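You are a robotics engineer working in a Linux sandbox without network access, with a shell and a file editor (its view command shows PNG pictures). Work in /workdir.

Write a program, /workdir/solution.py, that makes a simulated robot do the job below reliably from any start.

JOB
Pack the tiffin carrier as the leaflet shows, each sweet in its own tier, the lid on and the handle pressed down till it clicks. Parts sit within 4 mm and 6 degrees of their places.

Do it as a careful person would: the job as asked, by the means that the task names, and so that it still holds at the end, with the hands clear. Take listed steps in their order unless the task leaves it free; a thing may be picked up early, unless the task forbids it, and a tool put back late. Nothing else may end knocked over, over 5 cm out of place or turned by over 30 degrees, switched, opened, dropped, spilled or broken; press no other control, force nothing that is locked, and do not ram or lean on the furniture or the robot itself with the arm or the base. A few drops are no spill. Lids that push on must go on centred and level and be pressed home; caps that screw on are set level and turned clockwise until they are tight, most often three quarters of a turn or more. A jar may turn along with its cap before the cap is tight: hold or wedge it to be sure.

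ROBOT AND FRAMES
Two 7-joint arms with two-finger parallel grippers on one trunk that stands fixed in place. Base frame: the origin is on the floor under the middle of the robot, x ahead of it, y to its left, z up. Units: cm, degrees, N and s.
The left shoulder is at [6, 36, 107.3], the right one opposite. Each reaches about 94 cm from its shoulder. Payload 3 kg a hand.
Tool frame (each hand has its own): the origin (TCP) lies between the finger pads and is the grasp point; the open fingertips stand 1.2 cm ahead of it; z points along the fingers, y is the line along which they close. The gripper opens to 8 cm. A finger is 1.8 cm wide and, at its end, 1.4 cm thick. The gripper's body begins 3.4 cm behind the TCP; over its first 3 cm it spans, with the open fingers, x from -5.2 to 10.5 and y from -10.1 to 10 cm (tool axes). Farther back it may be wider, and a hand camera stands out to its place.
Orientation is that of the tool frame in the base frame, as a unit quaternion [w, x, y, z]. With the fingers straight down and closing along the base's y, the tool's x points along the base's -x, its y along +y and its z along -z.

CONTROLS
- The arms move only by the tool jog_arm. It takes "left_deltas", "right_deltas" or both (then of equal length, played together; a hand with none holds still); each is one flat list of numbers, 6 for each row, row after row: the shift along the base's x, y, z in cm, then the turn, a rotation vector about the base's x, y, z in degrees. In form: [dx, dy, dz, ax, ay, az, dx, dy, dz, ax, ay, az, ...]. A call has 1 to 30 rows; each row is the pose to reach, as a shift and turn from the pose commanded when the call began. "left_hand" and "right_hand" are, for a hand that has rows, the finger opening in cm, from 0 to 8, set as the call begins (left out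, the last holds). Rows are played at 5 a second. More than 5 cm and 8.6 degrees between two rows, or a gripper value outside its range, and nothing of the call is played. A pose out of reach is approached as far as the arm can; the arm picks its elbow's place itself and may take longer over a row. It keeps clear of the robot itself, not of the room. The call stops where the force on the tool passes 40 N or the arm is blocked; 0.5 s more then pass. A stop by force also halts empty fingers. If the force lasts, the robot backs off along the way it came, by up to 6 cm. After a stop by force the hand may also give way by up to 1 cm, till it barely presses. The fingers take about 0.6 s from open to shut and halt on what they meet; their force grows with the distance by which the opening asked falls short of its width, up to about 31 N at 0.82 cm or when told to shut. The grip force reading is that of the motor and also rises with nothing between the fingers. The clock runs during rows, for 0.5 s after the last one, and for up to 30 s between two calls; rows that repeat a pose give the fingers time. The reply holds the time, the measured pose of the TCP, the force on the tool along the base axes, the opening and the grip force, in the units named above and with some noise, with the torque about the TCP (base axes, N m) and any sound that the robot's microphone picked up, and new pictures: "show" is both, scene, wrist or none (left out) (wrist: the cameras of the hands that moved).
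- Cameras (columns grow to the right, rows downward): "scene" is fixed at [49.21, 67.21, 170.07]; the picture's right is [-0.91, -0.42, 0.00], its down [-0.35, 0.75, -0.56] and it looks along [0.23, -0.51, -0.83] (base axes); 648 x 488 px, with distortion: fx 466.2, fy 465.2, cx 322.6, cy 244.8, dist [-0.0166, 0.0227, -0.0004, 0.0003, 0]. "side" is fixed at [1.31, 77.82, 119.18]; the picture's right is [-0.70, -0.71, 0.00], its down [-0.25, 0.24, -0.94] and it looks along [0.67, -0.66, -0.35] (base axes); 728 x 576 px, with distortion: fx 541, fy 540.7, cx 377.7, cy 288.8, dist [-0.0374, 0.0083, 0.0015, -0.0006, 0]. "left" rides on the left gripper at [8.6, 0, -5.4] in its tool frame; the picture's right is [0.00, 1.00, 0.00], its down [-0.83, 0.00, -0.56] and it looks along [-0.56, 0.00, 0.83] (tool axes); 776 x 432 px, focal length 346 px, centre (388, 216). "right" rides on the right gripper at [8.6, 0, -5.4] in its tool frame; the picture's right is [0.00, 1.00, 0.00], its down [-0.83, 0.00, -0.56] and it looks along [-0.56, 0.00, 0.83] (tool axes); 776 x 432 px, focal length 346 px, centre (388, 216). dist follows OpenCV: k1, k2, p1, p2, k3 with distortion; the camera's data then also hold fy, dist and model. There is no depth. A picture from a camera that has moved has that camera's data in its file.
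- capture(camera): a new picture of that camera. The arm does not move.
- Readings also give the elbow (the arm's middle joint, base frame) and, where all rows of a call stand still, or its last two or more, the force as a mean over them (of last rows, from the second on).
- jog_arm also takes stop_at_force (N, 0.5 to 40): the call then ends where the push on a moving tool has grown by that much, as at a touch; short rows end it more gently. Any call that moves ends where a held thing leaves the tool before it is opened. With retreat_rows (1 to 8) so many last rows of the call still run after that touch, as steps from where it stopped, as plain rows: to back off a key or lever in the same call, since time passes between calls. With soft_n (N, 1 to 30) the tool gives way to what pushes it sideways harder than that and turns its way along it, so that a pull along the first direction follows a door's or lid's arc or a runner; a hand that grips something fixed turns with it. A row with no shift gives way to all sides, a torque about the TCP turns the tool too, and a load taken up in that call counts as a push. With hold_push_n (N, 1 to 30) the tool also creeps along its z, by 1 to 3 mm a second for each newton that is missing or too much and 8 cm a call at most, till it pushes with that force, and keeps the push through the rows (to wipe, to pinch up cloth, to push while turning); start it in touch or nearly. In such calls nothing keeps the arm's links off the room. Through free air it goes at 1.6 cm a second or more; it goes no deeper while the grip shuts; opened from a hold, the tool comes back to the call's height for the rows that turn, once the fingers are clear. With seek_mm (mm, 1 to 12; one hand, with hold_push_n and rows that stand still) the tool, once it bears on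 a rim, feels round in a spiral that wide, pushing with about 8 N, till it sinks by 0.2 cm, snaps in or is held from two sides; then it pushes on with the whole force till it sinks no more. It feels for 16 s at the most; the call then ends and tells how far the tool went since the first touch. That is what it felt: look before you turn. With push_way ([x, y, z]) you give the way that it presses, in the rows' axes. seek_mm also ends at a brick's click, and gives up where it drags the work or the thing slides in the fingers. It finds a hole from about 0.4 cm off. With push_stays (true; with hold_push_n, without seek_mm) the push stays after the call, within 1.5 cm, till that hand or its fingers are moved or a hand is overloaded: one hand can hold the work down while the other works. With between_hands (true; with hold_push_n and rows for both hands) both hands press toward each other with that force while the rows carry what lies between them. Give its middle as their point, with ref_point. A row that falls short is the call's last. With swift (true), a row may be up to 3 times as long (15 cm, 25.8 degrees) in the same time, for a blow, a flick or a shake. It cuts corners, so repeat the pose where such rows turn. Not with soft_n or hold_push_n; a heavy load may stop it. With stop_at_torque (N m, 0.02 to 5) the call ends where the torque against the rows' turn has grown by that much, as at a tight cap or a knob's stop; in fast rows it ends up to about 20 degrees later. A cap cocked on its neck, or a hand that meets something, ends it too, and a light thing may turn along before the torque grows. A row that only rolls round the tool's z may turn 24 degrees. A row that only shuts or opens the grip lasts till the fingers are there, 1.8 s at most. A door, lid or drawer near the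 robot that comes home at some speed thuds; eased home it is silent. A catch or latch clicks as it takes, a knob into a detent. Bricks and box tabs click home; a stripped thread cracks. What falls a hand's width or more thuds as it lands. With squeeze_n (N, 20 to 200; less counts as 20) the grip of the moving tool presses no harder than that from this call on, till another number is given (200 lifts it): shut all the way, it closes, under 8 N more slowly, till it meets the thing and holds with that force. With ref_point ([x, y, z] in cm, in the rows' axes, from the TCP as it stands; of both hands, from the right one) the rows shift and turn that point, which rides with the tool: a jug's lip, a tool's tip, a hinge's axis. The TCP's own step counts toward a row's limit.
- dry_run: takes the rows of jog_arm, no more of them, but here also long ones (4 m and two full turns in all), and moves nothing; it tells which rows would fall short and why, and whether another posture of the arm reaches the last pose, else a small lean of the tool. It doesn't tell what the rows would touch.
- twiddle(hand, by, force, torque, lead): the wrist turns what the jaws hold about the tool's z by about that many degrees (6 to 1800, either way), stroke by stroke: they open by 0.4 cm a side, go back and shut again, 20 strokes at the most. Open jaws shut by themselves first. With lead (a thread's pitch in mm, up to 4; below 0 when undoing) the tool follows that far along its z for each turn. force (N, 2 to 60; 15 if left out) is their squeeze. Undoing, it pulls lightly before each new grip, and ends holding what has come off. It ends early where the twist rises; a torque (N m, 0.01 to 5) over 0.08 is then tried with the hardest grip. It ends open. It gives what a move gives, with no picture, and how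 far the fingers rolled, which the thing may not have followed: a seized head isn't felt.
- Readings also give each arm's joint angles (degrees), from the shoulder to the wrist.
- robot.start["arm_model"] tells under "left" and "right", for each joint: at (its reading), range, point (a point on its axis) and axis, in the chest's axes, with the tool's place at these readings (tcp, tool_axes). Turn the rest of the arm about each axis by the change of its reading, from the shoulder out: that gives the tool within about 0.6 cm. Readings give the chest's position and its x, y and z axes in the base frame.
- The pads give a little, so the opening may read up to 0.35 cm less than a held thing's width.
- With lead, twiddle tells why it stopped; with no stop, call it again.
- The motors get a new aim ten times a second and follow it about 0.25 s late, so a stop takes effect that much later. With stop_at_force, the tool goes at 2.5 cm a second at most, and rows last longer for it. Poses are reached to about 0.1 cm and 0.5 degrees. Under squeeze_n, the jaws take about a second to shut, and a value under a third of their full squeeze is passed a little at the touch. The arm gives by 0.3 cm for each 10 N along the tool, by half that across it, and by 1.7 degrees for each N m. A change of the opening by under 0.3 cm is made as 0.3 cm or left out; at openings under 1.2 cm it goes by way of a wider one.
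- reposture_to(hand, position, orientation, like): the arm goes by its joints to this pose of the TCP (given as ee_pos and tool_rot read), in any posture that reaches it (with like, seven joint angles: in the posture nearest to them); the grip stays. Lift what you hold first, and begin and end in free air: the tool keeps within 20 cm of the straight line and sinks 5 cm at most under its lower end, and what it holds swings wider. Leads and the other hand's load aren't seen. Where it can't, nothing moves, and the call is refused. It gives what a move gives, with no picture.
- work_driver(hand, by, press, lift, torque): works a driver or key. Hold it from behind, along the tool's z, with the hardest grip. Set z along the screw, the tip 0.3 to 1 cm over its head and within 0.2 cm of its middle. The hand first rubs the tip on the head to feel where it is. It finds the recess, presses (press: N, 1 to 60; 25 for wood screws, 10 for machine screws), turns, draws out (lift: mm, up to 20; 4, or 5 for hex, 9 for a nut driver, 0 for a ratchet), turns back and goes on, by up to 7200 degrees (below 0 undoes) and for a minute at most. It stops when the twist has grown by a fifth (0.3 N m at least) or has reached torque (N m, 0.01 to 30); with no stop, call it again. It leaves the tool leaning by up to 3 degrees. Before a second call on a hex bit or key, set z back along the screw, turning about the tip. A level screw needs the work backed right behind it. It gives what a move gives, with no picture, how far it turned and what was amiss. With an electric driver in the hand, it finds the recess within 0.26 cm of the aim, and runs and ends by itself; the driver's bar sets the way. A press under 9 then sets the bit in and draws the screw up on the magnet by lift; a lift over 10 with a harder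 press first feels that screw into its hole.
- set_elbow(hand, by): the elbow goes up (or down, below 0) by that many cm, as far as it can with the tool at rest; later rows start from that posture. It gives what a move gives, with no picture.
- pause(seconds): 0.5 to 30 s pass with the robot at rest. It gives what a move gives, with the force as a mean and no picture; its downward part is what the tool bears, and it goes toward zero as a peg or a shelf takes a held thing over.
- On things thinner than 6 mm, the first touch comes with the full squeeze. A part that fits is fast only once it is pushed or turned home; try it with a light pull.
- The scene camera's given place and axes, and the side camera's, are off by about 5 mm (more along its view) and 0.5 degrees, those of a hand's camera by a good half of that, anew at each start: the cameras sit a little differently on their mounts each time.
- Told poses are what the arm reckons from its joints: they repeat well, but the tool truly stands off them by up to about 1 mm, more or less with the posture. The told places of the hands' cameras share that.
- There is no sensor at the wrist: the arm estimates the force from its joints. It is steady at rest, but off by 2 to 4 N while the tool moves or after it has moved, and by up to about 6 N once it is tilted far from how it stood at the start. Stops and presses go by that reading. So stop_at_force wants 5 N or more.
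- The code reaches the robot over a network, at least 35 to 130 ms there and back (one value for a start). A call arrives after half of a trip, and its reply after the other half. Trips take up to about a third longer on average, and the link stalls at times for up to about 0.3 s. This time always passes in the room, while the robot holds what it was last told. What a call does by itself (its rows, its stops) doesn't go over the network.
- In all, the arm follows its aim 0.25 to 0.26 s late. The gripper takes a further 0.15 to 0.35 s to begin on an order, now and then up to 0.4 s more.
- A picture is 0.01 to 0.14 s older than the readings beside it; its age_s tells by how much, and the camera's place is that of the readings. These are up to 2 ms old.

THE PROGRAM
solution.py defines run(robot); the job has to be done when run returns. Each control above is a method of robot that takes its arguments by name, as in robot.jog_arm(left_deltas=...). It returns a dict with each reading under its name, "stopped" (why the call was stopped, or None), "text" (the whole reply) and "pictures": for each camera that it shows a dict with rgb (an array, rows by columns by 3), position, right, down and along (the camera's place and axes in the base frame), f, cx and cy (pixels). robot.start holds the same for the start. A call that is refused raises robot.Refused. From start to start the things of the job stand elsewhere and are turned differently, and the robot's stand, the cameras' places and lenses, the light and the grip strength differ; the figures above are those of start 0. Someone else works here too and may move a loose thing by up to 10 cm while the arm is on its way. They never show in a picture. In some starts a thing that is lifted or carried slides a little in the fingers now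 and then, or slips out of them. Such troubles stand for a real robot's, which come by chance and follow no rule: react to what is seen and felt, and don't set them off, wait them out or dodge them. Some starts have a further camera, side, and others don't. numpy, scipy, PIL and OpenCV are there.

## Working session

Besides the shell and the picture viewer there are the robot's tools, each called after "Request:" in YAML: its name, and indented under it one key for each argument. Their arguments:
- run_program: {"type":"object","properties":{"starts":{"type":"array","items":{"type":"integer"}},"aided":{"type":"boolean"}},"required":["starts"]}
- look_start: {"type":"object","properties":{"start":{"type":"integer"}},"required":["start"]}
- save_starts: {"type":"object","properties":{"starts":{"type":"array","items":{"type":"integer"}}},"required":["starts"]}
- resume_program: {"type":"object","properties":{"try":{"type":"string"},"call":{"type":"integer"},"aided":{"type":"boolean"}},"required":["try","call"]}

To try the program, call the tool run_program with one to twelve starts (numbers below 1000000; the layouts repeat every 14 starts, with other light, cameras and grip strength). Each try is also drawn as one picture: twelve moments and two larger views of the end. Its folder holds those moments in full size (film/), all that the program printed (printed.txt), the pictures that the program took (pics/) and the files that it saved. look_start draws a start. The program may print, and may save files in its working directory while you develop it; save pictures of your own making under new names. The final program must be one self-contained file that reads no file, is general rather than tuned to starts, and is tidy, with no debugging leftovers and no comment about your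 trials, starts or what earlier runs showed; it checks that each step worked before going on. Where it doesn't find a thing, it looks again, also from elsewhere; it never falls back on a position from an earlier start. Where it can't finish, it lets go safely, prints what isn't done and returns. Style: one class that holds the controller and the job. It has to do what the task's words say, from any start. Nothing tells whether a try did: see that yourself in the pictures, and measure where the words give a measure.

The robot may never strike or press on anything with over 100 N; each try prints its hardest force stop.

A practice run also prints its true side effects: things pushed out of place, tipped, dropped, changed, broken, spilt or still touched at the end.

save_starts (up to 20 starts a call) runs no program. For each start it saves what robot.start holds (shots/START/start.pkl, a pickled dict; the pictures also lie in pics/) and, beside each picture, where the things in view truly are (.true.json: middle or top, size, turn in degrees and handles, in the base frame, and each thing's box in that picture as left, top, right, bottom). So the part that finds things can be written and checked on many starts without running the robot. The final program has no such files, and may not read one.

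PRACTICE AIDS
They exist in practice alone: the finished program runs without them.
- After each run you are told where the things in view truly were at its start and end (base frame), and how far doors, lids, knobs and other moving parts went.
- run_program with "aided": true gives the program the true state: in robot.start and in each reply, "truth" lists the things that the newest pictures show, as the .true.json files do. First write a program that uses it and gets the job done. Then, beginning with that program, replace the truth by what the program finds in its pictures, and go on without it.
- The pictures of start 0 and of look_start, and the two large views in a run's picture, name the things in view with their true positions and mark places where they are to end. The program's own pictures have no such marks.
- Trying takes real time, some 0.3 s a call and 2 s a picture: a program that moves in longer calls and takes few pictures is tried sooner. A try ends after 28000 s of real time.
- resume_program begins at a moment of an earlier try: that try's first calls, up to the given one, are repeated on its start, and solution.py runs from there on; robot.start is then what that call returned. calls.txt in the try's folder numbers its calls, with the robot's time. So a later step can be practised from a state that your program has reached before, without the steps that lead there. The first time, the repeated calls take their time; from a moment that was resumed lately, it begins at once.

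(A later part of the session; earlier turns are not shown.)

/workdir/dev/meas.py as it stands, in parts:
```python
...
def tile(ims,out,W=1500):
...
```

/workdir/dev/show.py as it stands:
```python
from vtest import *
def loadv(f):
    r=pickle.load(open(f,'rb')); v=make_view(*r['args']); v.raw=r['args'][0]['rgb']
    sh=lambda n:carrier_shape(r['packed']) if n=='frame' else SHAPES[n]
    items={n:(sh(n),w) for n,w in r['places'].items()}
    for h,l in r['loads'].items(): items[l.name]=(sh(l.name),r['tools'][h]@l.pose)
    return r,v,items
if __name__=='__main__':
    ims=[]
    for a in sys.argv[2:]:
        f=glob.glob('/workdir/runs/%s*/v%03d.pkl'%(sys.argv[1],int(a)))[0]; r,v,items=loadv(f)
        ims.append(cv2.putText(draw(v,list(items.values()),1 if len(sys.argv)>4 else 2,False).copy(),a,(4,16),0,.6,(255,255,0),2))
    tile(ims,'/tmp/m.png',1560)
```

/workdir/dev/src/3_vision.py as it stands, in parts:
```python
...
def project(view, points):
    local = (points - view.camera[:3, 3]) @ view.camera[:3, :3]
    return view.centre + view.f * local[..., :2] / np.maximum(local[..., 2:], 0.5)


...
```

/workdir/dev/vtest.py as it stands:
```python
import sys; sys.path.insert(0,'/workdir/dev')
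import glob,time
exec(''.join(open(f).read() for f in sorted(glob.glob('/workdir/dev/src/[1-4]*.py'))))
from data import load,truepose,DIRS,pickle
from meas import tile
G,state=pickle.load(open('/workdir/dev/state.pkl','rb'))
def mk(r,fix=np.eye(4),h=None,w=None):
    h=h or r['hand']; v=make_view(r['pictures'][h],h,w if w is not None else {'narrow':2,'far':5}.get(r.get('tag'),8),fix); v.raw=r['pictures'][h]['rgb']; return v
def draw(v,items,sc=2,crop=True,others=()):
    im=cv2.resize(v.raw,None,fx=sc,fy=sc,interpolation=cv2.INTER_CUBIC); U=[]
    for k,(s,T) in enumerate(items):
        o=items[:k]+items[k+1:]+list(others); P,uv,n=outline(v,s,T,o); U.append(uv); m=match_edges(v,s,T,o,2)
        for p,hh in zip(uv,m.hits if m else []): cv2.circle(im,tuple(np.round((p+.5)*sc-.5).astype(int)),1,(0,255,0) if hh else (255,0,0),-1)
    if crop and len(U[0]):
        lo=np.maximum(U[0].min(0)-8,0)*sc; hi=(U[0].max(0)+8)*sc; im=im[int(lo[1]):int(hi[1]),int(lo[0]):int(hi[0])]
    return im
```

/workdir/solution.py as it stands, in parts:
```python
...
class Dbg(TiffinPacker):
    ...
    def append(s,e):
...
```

```bash
cd /workdir/runs; grep -B4 -A9 -E ' w 4.45 3\.8' 013*/log.txt | cut -c1-175; grep -h -B1 -A1 -E ' w 4.45 4\.3' 013*/log.txt | cut -c1-150; grep -h 'held thing' 013*/log.txt | cut -c1-150
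```

```text
013_start3/log.txt-PICK c253 coconut custard left cost 0.8 lean 0 yaw 247.5 slant 0 from [58.71 18.61 72.04] to [74.95  6.86 82.52]
013_start3/log.txt-  obs c257 coconut custard err[-0.05 -0.06  0.21] yaw0.0 tilt0.6/0  
013_start3/log.txt-  obs c259 coconut custard err[-0.05 -0.07  0.15] yaw0.0 tilt0.3/0  
013_start3/log.txt-   c262 t368 l [58.76, 18.54, 74.99] F [-1.7, -0.1, 1.0] w None 6.59 0.2  
013_start3/log.txt:   c263 t370 l [58.77, 18.53, 75.02] F [-1.3, 0.1, 0.9] w 4.45 3.81 13.7 stopped in row 4 (left hand): the held thing  
013_start3/log.txt-  load c264 coconut custard sup 0.43/0.75 n40 d [-0.69  0.25  0.72] [ 3.4 -7.7  0.3] err[-0.29 -1.12 -0.64] yaw0.0 tilt8.0/0
013_start3/log.txt-  load c266 coconut custard sup 0.71/0.84 n51 d [ 0.73 -0.04 -0.01] [-0.4  5.3  0.1] err[0.18 0.58 0.68] yaw0.0 tilt5.7/0
013_start3/log.txt-  load c271 coconut custard sup 0.86/0.73 n51 d [-0.02  0.01 -0.03] [-0.1 -0.1  0. ] err[-0.29  0.46  0.67] yaw0.0 tilt5.5/1
013_start3/log.txt-  obs c271 frame err[ 0.08 -0.05  0.05] yaw0.1 tilt0.0/0  
013_start3/log.txt-  load c274 coconut custard sup 0.82/0.86 n51 d [-0.    0.02  0.02] [-0.1  0.1  0. ] err[-0.32  0.47  0.7 ] yaw0.0 tilt5.6/1
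013_start3/log.txt-  obs c274 frame err[ 0.16 -0.06  0.05] yaw-0.1 tilt0.0/0  
013_start3/log.txt-   c278 t384 l [75.66, 6.15, 85.65] F [-0.9, 0.3, 5.1] w None 4.48 1.5  
013_start3/log.txt-  lowered [ 0.04 -0.09  0.25]
013_start3/log.txt-   c279 t386 l [75.61, 6.23, 85.44] F [-0.3, -0.1, 2.0] w 5.3 5.28 0.2  
--
013_start7/log.txt-PICK c221 coconut custard left cost 0.8 lean 0 yaw 292.5 slant 0 from [ 65.15 -10.02  72.92] to [63.16 71.01 82.52]
013_start7/log.txt-  obs c225 coconut custard err[ 0.04 -0.04  0.13] yaw0.0 tilt0.1/0  
013_start7/log.txt-  obs c227 coconut custard err[0.02 0.01 0.12] yaw0.0 tilt0.1/0  
013_start7/log.txt-   c231 t324 l [65.21, -9.98, 75.75] F [-0.2, -0.5, 0.9] w None 6.57 0.1  
013_start7/log.txt:   c232 t325 l [65.21, -10.0, 75.76] F [-0.2, -0.6, 0.9] w 4.45 3.89 14.0 stopped in row 3 (left hand): the held thing  
013_start7/log.txt-  load c233 coconut custard sup 0.63/0.69 n42 d [-1.3   0.06  0.94] [-0.5 -5.8 -0. ] err[ 0.61 -1.3  -0.92] yaw0.0 tilt6.0/0
013_start7/log.txt-  load c235 coconut custard sup 0.84/0.84 n50 d [ 0.28 -0.05 -0.18] [0.5 0.5 0.4] err[-0.14  0.25  0.28] yaw0.0 tilt0.7/0
013_start7/log.txt-  load c241 coconut custard sup 0.84/0.81 n49 d [0.26 0.02 0.28] [ 0.5  2.  -0.1] err[-0.43  0.45  0.53] yaw0.0 tilt2.8/0
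013_start7/log.txt-  obs c241 frame err[ 0.01 -0.01  0.05] yaw0.3 tilt0.0/0  
013_start7/log.txt-  load c246 coconut custard sup 0.84/0.81 n49 d [ 0.   -0.   -0.07] [0.3 0.1 0. ] err[-0.4   0.49  0.53] yaw0.0 tilt2.8/0
013_start7/log.txt-  obs c246 frame err[ 0.02 -0.05  0.05] yaw0.0 tilt0.0/0  
013_start7/log.txt-   c250 t345 l [63.57, 70.62, 85.61] F [-0.8, 0.1, 1.9] w None 4.49 2.0  
013_start7/log.txt-  lowered [-0.02 -0.02  0.18]
013_start7/log.txt-   c251 t347 l [63.47, 70.59, 85.49] F [-1.2, 0.1, 0.0] w 5.3 5.29 0.0  
   c249 t340 r [74.88, -22.57, 75.03] F [-1.3, 2.1, 0.5] w None 6.57 0.1  
   c250 t341 r [74.88, -22.57, 75.05] F [-0.9, 1.8, 0.8] w 4.45 4.37 3.3 stopped in row 3 (right hand): the held thing 
  load c251 coconut custard sup 0.70/0.76 n46 d [-0.55 -0.04  0.5 ] [-0.4 -1.7 -0. ] err[ 0.57 -0.08 -0.4 ] yaw0.0 tilt2.2/0
--
   c102 t158 l [63.23, 32.25, 74.85] F [-0.6, -0.8, 0.8] w None 6.58 0.0  
   c103 t159 l [63.25, 32.26, 74.85] F [-0.3, -0.7, 1.2] w 4.45 4.35 3.9 stopped in row 3 (left hand): the held thing  
  load c104 palm cake sup 0.67/0.76 n46 d [-0.79 -0.03  0.47] [ 2.7 -6.8  0.2] err[-0.01 -0.98 -0.56] yaw0.0 tilt7.1/0
--
   c166 t243 l [57.53, -11.51, 74.85] F [0.4, 1.1, 2.8] w None 6.59 0.0  
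   c167 t244 l [57.53, -11.51, 74.86] F [0.3, 1.1, 2.7] w 4.45 4.35 4.1 stopped in row 2 (left hand): the held thing  
  load c168 cotton cake sup 0.77/0.88 n34 d [-1.66 -0.32  0.73] [-1.8 -0.4  0.1] err[-0.12 -1.38 -0.81] yaw0.0 tilt3.0/0
--
   c256 t364 l [60.83, 5.8, 74.73] F [0.4, 0.2, 0.6] w None 6.59 0.0  
   c257 t366 l [60.83, 5.77, 74.77] F [0.3, -0.1, 1.2] w 4.45 4.35 2.9 stopped in row 3 (left hand): the held thing  
  load c258 coconut custard sup 0.73/0.73 n44 d [-0.12 -0.02  0.04] [ 0.3 -0.   0. ] err[ 0.23 -0.1  -0.22] yaw0.0 tilt0.3/0
   c86 t151 l [68.06, 14.58, 94.63] F [-0.1, -0.6, 1.1] w None 0.0 24.4 stopped in row 1 (left hand): the held thing  
   c35 t60 l [75.91, 61.19, 97.98] F [0.0, -0.4, 0.6] w None 0.0 28.0 stopped in row 7 (left hand): the held thing  thud
   c97 t154 r [71.16, -18.08, 74.81] F [1.1, 0.4, 0.7] w 4.45 4.46 2.2 stopped in row 4 (right hand): the held thing 
   c124 t190 l [58.07, 10.96, 74.85] F [2.2, -0.4, -0.4] w 4.45 4.49 1.6 stopped in row 5 (left hand): the held thing  
   c187 t268 l [65.06, 21.32, 75.57] F [2.5, -0.5, 0.5] w 4.45 4.46 1.9 stopped in row 5 (left hand): the held thing  
   c292 t401 l [65.53, -9.02, 74.73] F [1.7, -0.4, 0.0] w 4.45 4.46 2.5 stopped in row 5 (left hand): the held thing  
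   c296 t403 l [65.5, -8.97, 80.67] F [1.6, -1.0, -1.2] w None 4.46 2.1 stopped in row 2 (left hand): the held thing  
   c54 t89 l [84.16, 38.07, 79.13] F [-0.9, -0.5, 0.4] w None 0.0 29.1 stopped in row 2 (left hand): the held thing  
   c132 t201 l [58.42, -14.67, 74.89] F [-1.1, -1.0, 0.8] w 4.45 4.45 2.0 stopped in row 4 (left hand): the held thing  
   c263 t370 l [58.77, 18.53, 75.02] F [-1.3, 0.1, 0.9] w 4.45 3.81 13.7 stopped in row 4 (left hand): the held thing  
   c88 t138 r [74.61, -31.97, 75.02] F [-0.7, -1.2, 2.0] w 4.45 4.43 1.4 stopped in row 2 (right hand): the held thing 
   c155 t224 r [59.7, -9.98, 75.74] F [-2.0, -1.3, 1.4] w 4.45 4.46 2.7 stopped in row 4 (right hand): the held thing 
   c189 t265 r [81.37, -8.7, 79.13] F [0.2, 1.7, 1.6] w None 0.0 32.6 stopped in row 2 (right hand): the held thing 
   c250 t341 r [74.88, -22.57, 75.05] F [-0.9, 1.8, 0.8] w 4.45 4.37 3.3 stopped in row 3 (right hand): the held thing 
   c323 t426 r [69.85, -10.3, 98.02] F [-0.4, 1.4, 1.4] w None 0.0 31.6 stopped in row 4 (right hand): the held thing thud
   c90 t142 l [66.95, 32.29, 98.01] F [0.4, -1.8, -0.5] w None 4.46 2.6 stopped in row 10 (left hand): the held thing 
   c103 t159 l [63.25, 32.26, 74.85] F [-0.3, -0.7, 1.2] w 4.45 4.35 3.9 stopped in row 3 (left hand): the held thing  
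   c167 t244 l [57.53, -11.51, 74.86] F [0.3, 1.1, 2.7] w 4.45 4.35 4.1 stopped in row 2 (left hand): the held thing  
   c229 t328 r [60.56, -22.65, 75.19] F [0.6, 0.7, 1.2] w 4.45 4.46 2.0 stopped in row 5 (right hand): the held thing 
   c257 t366 l [60.83, 5.77, 74.77] F [0.3, -0.1, 1.2] w 4.45 4.35 2.9 stopped in row 3 (left hand): the held thing  
   c258 t379 l [66.18, 4.0, 74.96] F [1.3, 0.2, 0.1] w 4.45 4.45 2.8 stopped in row 4 (left hand): the held thing  
   c94 t148 l [70.4, 2.45, 74.87] F [-1.0, 1.3, -0.7] w 4.45 4.45 2.8 stopped in row 5 (left hand): the held thing  
   c232 t325 l [65.21, -10.0, 75.76] F [-0.2, -0.6, 0.9] w 4.45 3.89 14.0 stopped in row 3 (left hand): the held thing  
   c346 t485 l [65.43, 34.07, 98.65] F [-1.2, -0.4, -1.5] w None 0.0 25.1 stopped in row 15 (left hand): the held thing thud
```

```bash
cd /workdir/dev && cat > /tmp/a.py <<'E'
import sys; sys.path.insert(0,'/workdir/dev')
from show import *
ims=[]
for s,cs in ((3,(264,266,271,282)),(7,(233,235,241,254))):
  for a in cs:
    r,v,items=loadv('/workdir/runs/013_start%d/v%03d.pkl'%(s,a)); n='coconut custard'
    print(s,a,r['args'][2],r['args'][0].get('age_s'),r['truth'][n])
    c=project(v,np.array([r['truth'][n]['centre']]))[0].astype(int); k=110 if r['loads'] else 55
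    im=v.raw[max(c[1]-k,0):c[1]+k,c[0]-k:c[0]+k]
    ims.append(cv2.resize(im,(385,385),interpolation=cv2.INTER_CUBIC))
tile(ims,'/tmp/m.png',1560)
E
python3 /tmp/a.py | cut -c1-260; sed -n 262,268p ../runs/013_start3/calls.txt
```

```text
3 264 3.81 0.082 {'name': 'coconut custard', 'centre': [58.9, 18.8, 73.7], 'size': [5.0, 5.0, 3.3], 'yaw': 82.0, 'tilt': 0, 'foot_top_z': [72.0, 75.3]}
3 266 4.48 0.082 {'name': 'coconut custard', 'centre': [58.9, 18.8, 76.1], 'size': [5.0, 5.0, 3.3], 'yaw': 82.0, 'tilt': 0, 'foot_top_z': [74.5, 77.8]}
3 271 4.48 0.072 {'name': 'coconut custard', 'centre': [75.3, 6.3, 93.5], 'size': [5.0, 5.0, 3.3], 'yaw': 141.0, 'tilt': 1, 'foot_top_z': [91.8, 95.2]}
3 282 8.0 0.098 {'name': 'coconut custard', 'centre': [75.5, 6.4, 84.1], 'size': [5.0, 5.0, 3.3], 'yaw': 142.0, 'tilt': 0, 'foot_top_z': [82.5, 85.8]}
7 233 3.89 0.093 {'name': 'coconut custard', 'centre': [65.2, -10.0, 74.5], 'size': [5.0, 5.0, 3.3], 'yaw': -42.0, 'tilt': 0, 'foot_top_z': [72.8, 76.1]}
7 235 4.49 0.086 {'name': 'coconut custard', 'centre': [65.2, -10.0, 77.4], 'size': [5.0, 5.0, 3.3], 'yaw': -42.0, 'tilt': 0, 'foot_top_z': [75.8, 79.1]}
7 241 4.47 0.088 {'name': 'coconut custard', 'centre': [63.4, 70.7, 93.4], 'size': [5.0, 5.0, 3.3], 'yaw': -38.0, 'tilt': 0, 'foot_top_z': [91.7, 95.1]}
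7 254 8.0 0.091 {'name': 'coconut custard', 'centre': [63.5, 70.6, 84.1], 'size': [5.0, 5.0, 3.3], 'yaw': -37.0, 'tilt': 0, 'foot_top_z': [82.5, 85.8]}
262 368.1 s jog_arm
263 369.6 s jog_arm
264 369.6 s capture
265 370.7 s jog_arm
266 370.8 s capture
267 372.8 s jog_arm
268 375.2 s jog_arm
```

View /tmp/m.png

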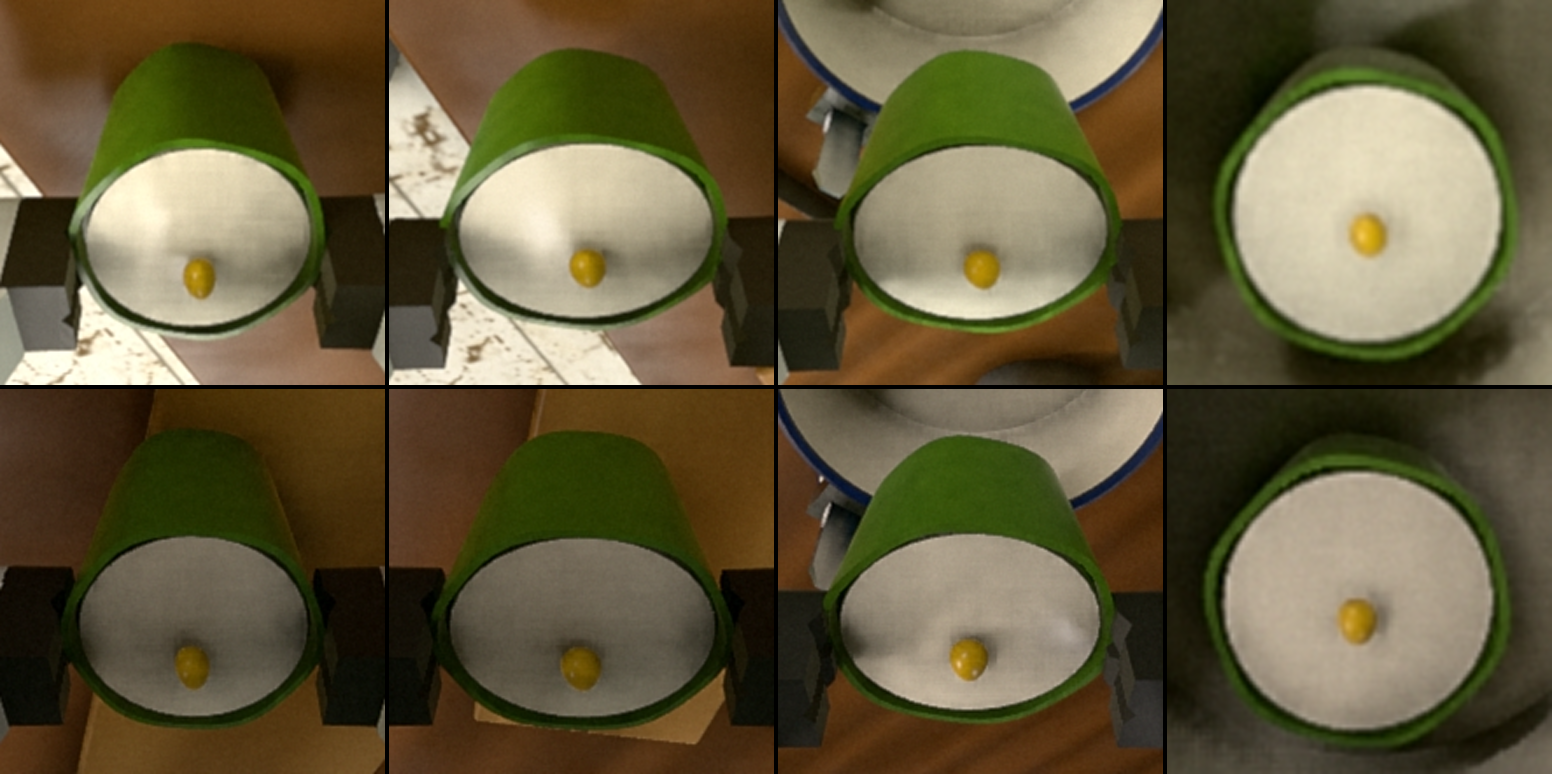

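```bash
cd /workdir && cat > solution.py <<'E'
def run(robot):
    def g(w,n=1,eps=0.0):
        r=robot.jog_arm(left_deltas=[0,0,0,eps,0,0]*n,left_hand=w)
        return '%.2f/%.1f%s'%(r['left_width'],r['left_gripper_force'],'*' if r['stopped'] else '')
    def p():
        r=robot.pause(seconds=0.5); return '%.2f/%.1f'%(r['left_width'],r['left_gripper_force'])
    for name,steps,n,eps in (('one',[4.45],1,0),('steps',[5.2,4.8,4.45],1,0),('two',[5.2,4.45],1,0),('deep',[5.2,4.8,4.5,4.2],1,0),('five0',[4.45],5,0),('five',[4.45],5,1e-14)):
        out=[]
        for k in range(5):
            out.append(' '.join([g(w,n,eps) for w in steps][-2:]+[p()])); g(6.6)
        print(name,' | '.join(out))
E
```

```text
(no output)
```

Request:
resume_program:
  try: "013_start3"
  call: 262
  aided: true

```text
start 3: the program ran to its end; ended at 521 s after 120 calls; force stops 0; side effects: pinto sweet white broken; picture: runs/014_start3/film.png
truly, at the start (base frame, cm): tiffin frame middle [80.9, 12.3, 80.7], turned -84.0 degrees; green tiffin tier middle [84.9, 32.8, 74.6], turned -174.0 degrees; palm cake middle [66.0, -19.3, 74.1], turned 74.0 degrees; yellow tiffin tier middle [65.6, 31.6, 74.6], turned -24.0 degrees; cotton cake middle [66.6, 16.9, 73.6], turned -112.0 degrees; blue tiffin tier middle [82.0, -8.0, 74.6], turned -23.0 degrees; coconut custard middle [58.8, 18.6, 73.6], turned 89.0 degrees; tiffin lid middle [86.5, 56.3, 73.8], turned 140.0 degrees; tiffin handle middle [79.7, -23.0, 73.3], turned 170.0 degrees; sweets board middle [64.6, -6.8, 72.4], turned -85.0 degrees
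truly, at the end (base frame, cm): tiffin frame middle [75.0, 6.9, 80.7], turned -91.0 degrees; green tiffin tier middle [75.1, 6.9, 74.9], turned -91.0 degrees; palm cake middle [75.2, 7.0, 74.5], turned 7.0 degrees; yellow tiffin tier middle [75.0, 6.9, 79.7], turned -91.0 degrees; cotton cake middle [75.0, 6.5, 79.3], turned -142.0 degrees; blue tiffin tier middle [75.0, 6.9, 84.5], turned -91.0 degrees; coconut custard middle [59.0, 18.8, 73.6], turned 82.0 degrees; tiffin lid middle [86.5, 56.3, 73.8], turned 140.0 degrees; tiffin handle middle [79.7, -23.0, 73.3], turned 170.0 degrees; sweets board middle [64.6, -6.8, 72.4], turned -85.0 degrees
one 4.35/3.0 4.48/1.4 | 4.35/1.7* 4.35/1.7 | 4.48/0.8 4.48/0.9 | 4.22/4.4 4.51/1.8 | 4.45/1.0* 4.45/1.4
steps 4.83/0.1 4.48/1.4 4.48/1.0 | 4.77/0.1 4.19/3.2 4.51/1.5 | 4.80/0.0 4.45/1.2* 4.45/1.3 | 4.83/0.1 4.48/1.6 4.45/1.5 | 4.77/0.1 4.19/3.8* 4.51/1.8
two 5.18/0.1 3.78/12.4* 4.48/1.3 | 5.15/0.1 4.45/0.1 4.48/1.3 | 5.18/0.0 4.29/3.1 4.29/2.3 | 5.18/0.1 4.32/1.8* 4.32/2.0 | 5.22/0.0 4.45/0.7* 4.45/0.9
deep 4.35/1.9 4.19/3.2 4.19/2.9 | 4.51/0.6 4.19/3.0* 4.19/2.7 | 4.51/1.1 4.19/3.0* 4.19/3.0 | 4.51/0.6 4.19/0.1* 4.22/1.6 | 4.54/0.0 3.97/4.3* 4.29/0.9
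five0 4.42/0.9 4.42/0.2 | 4.45/0.6 4.45/0.8 | 4.45/0.6 4.45/0.3 | 4.45/0.6 4.45/0.4 | 4.48/0.1 4.48/0.4
five 4.48/0.1 4.48/0.4 | 4.48/0.0 4.48/0.1 | 4.48/0.0 4.48/0.0 | 4.48/0.1 4.48/0.1 | 4.48/0.0 4.48/0.1
```

```bash
cd /workdir && cat > solution.py <<'E'
def run(robot):
    def g(w,n=1,eps=0.0,**k):
        r=robot.jog_arm(left_deltas=[0,0,eps,0,0,0]*n,left_hand=w,**k)
        return '%.2f/%.1f%s'%(r['left_width'],r['left_gripper_force'],'*' if r['stopped'] else '')
    def p():
        r=robot.pause(seconds=0.5); return '%.2f/%.1f'%(r['left_width'],r['left_gripper_force'])
    for w in (4.9,4.8,4.7,4.6,4.5):
        out=[]
        for k in range(7):
            g(5.6); g(w+0.35)
            out.append(' '.join([g(w,1,0.02*(-1)**k),p()]))
        print(w,' | '.join(out))
    g(6.6)
E
```

```text
(no output)
```

Request:
resume_program:
  try: "013_start3"
  call: 262
  aided: true

```text
start 3: the program ran to its end; ended at 527 s after 141 calls; force stops 0; side effects: none; picture: runs/015_start3/film.png
truly, at the start (base frame, cm): tiffin frame middle [80.9, 12.3, 80.7], turned -84.0 degrees; green tiffin tier middle [84.9, 32.8, 74.6], turned -174.0 degrees; palm cake middle [66.0, -19.3, 74.1], turned 74.0 degrees; yellow tiffin tier middle [65.6, 31.6, 74.6], turned -24.0 degrees; cotton cake middle [66.6, 16.9, 73.6], turned -112.0 degrees; blue tiffin tier middle [82.0, -8.0, 74.6], turned -23.0 degrees; coconut custard middle [58.8, 18.6, 73.6], turned 89.0 degrees; tiffin lid middle [86.5, 56.3, 73.8], turned 140.0 degrees; tiffin handle middle [79.7, -23.0, 73.3], turned 170.0 degrees; sweets board middle [64.6, -6.8, 72.4], turned -85.0 degrees
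truly, at the end (base frame, cm): tiffin frame middle [75.0, 6.9, 80.7], turned -91.0 degrees; green tiffin tier middle [75.1, 6.9, 74.9], turned -91.0 degrees; yellow tiffin tier middle [75.0, 6.9, 79.7], turned -91.0 degrees; blue tiffin tier middle [75.0, 6.9, 84.5], turned -91.0 degrees; coconut custard middle [59.0, 18.7, 73.6], turned 82.0 degrees; tiffin lid middle [86.5, 56.3, 73.8], turned 140.0 degrees; tiffin handle middle [79.7, -23.0, 73.3], turned 170.0 degrees; sweets board middle [64.6, -6.8, 72.4], turned -85.0 degrees
4.9 4.90/0.6 4.90/0.4 | 4.90/0.4 4.90/0.6 | 4.93/0.6 4.93/0.6 | 4.93/0.1 4.93/0.8 | 4.93/0.2 4.93/0.0 | 4.93/0.2 4.93/0.4 | 4.93/0.1 4.93/0.0
4.8 4.64/0.7 4.64/1.3 | 4.64/1.3 4.64/1.4 | 4.64/0.9 4.64/1.6 | 4.64/1.6 4.64/1.9 | 4.64/1.7 4.64/1.8 | 4.64/1.8 4.64/1.1 | 4.61/1.1 4.90/0.0
4.7 4.74/0.5 4.74/0.4 | 4.67/0.1 4.70/0.8 | 4.74/0.9 4.74/1.0 | 4.74/0.9 4.74/0.9 | 4.54/1.5 4.54/1.3 | 4.54/1.9 4.54/1.7 | 4.54/1.3 4.54/1.9
4.6 4.48/2.9* 4.48/1.6 | 4.61/1.2 4.61/0.5 | 4.35/3.9* 4.67/1.4 | 4.48/2.2* 4.48/2.1 | 4.61/1.1* 4.61/1.1 | 4.64/1.4 4.64/1.3 | 4.48/2.7* 4.48/2.3
4.5 4.51/2.2 4.51/1.5 | 4.48/2.1* 4.48/1.5 | 4.51/1.4 4.51/1.6 | 4.48/2.3* 4.48/2.7 | 4.51/2.1 4.51/1.7 | 4.48/1.9* 4.48/1.9 | 4.51/1.8 4.54/1.6
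```

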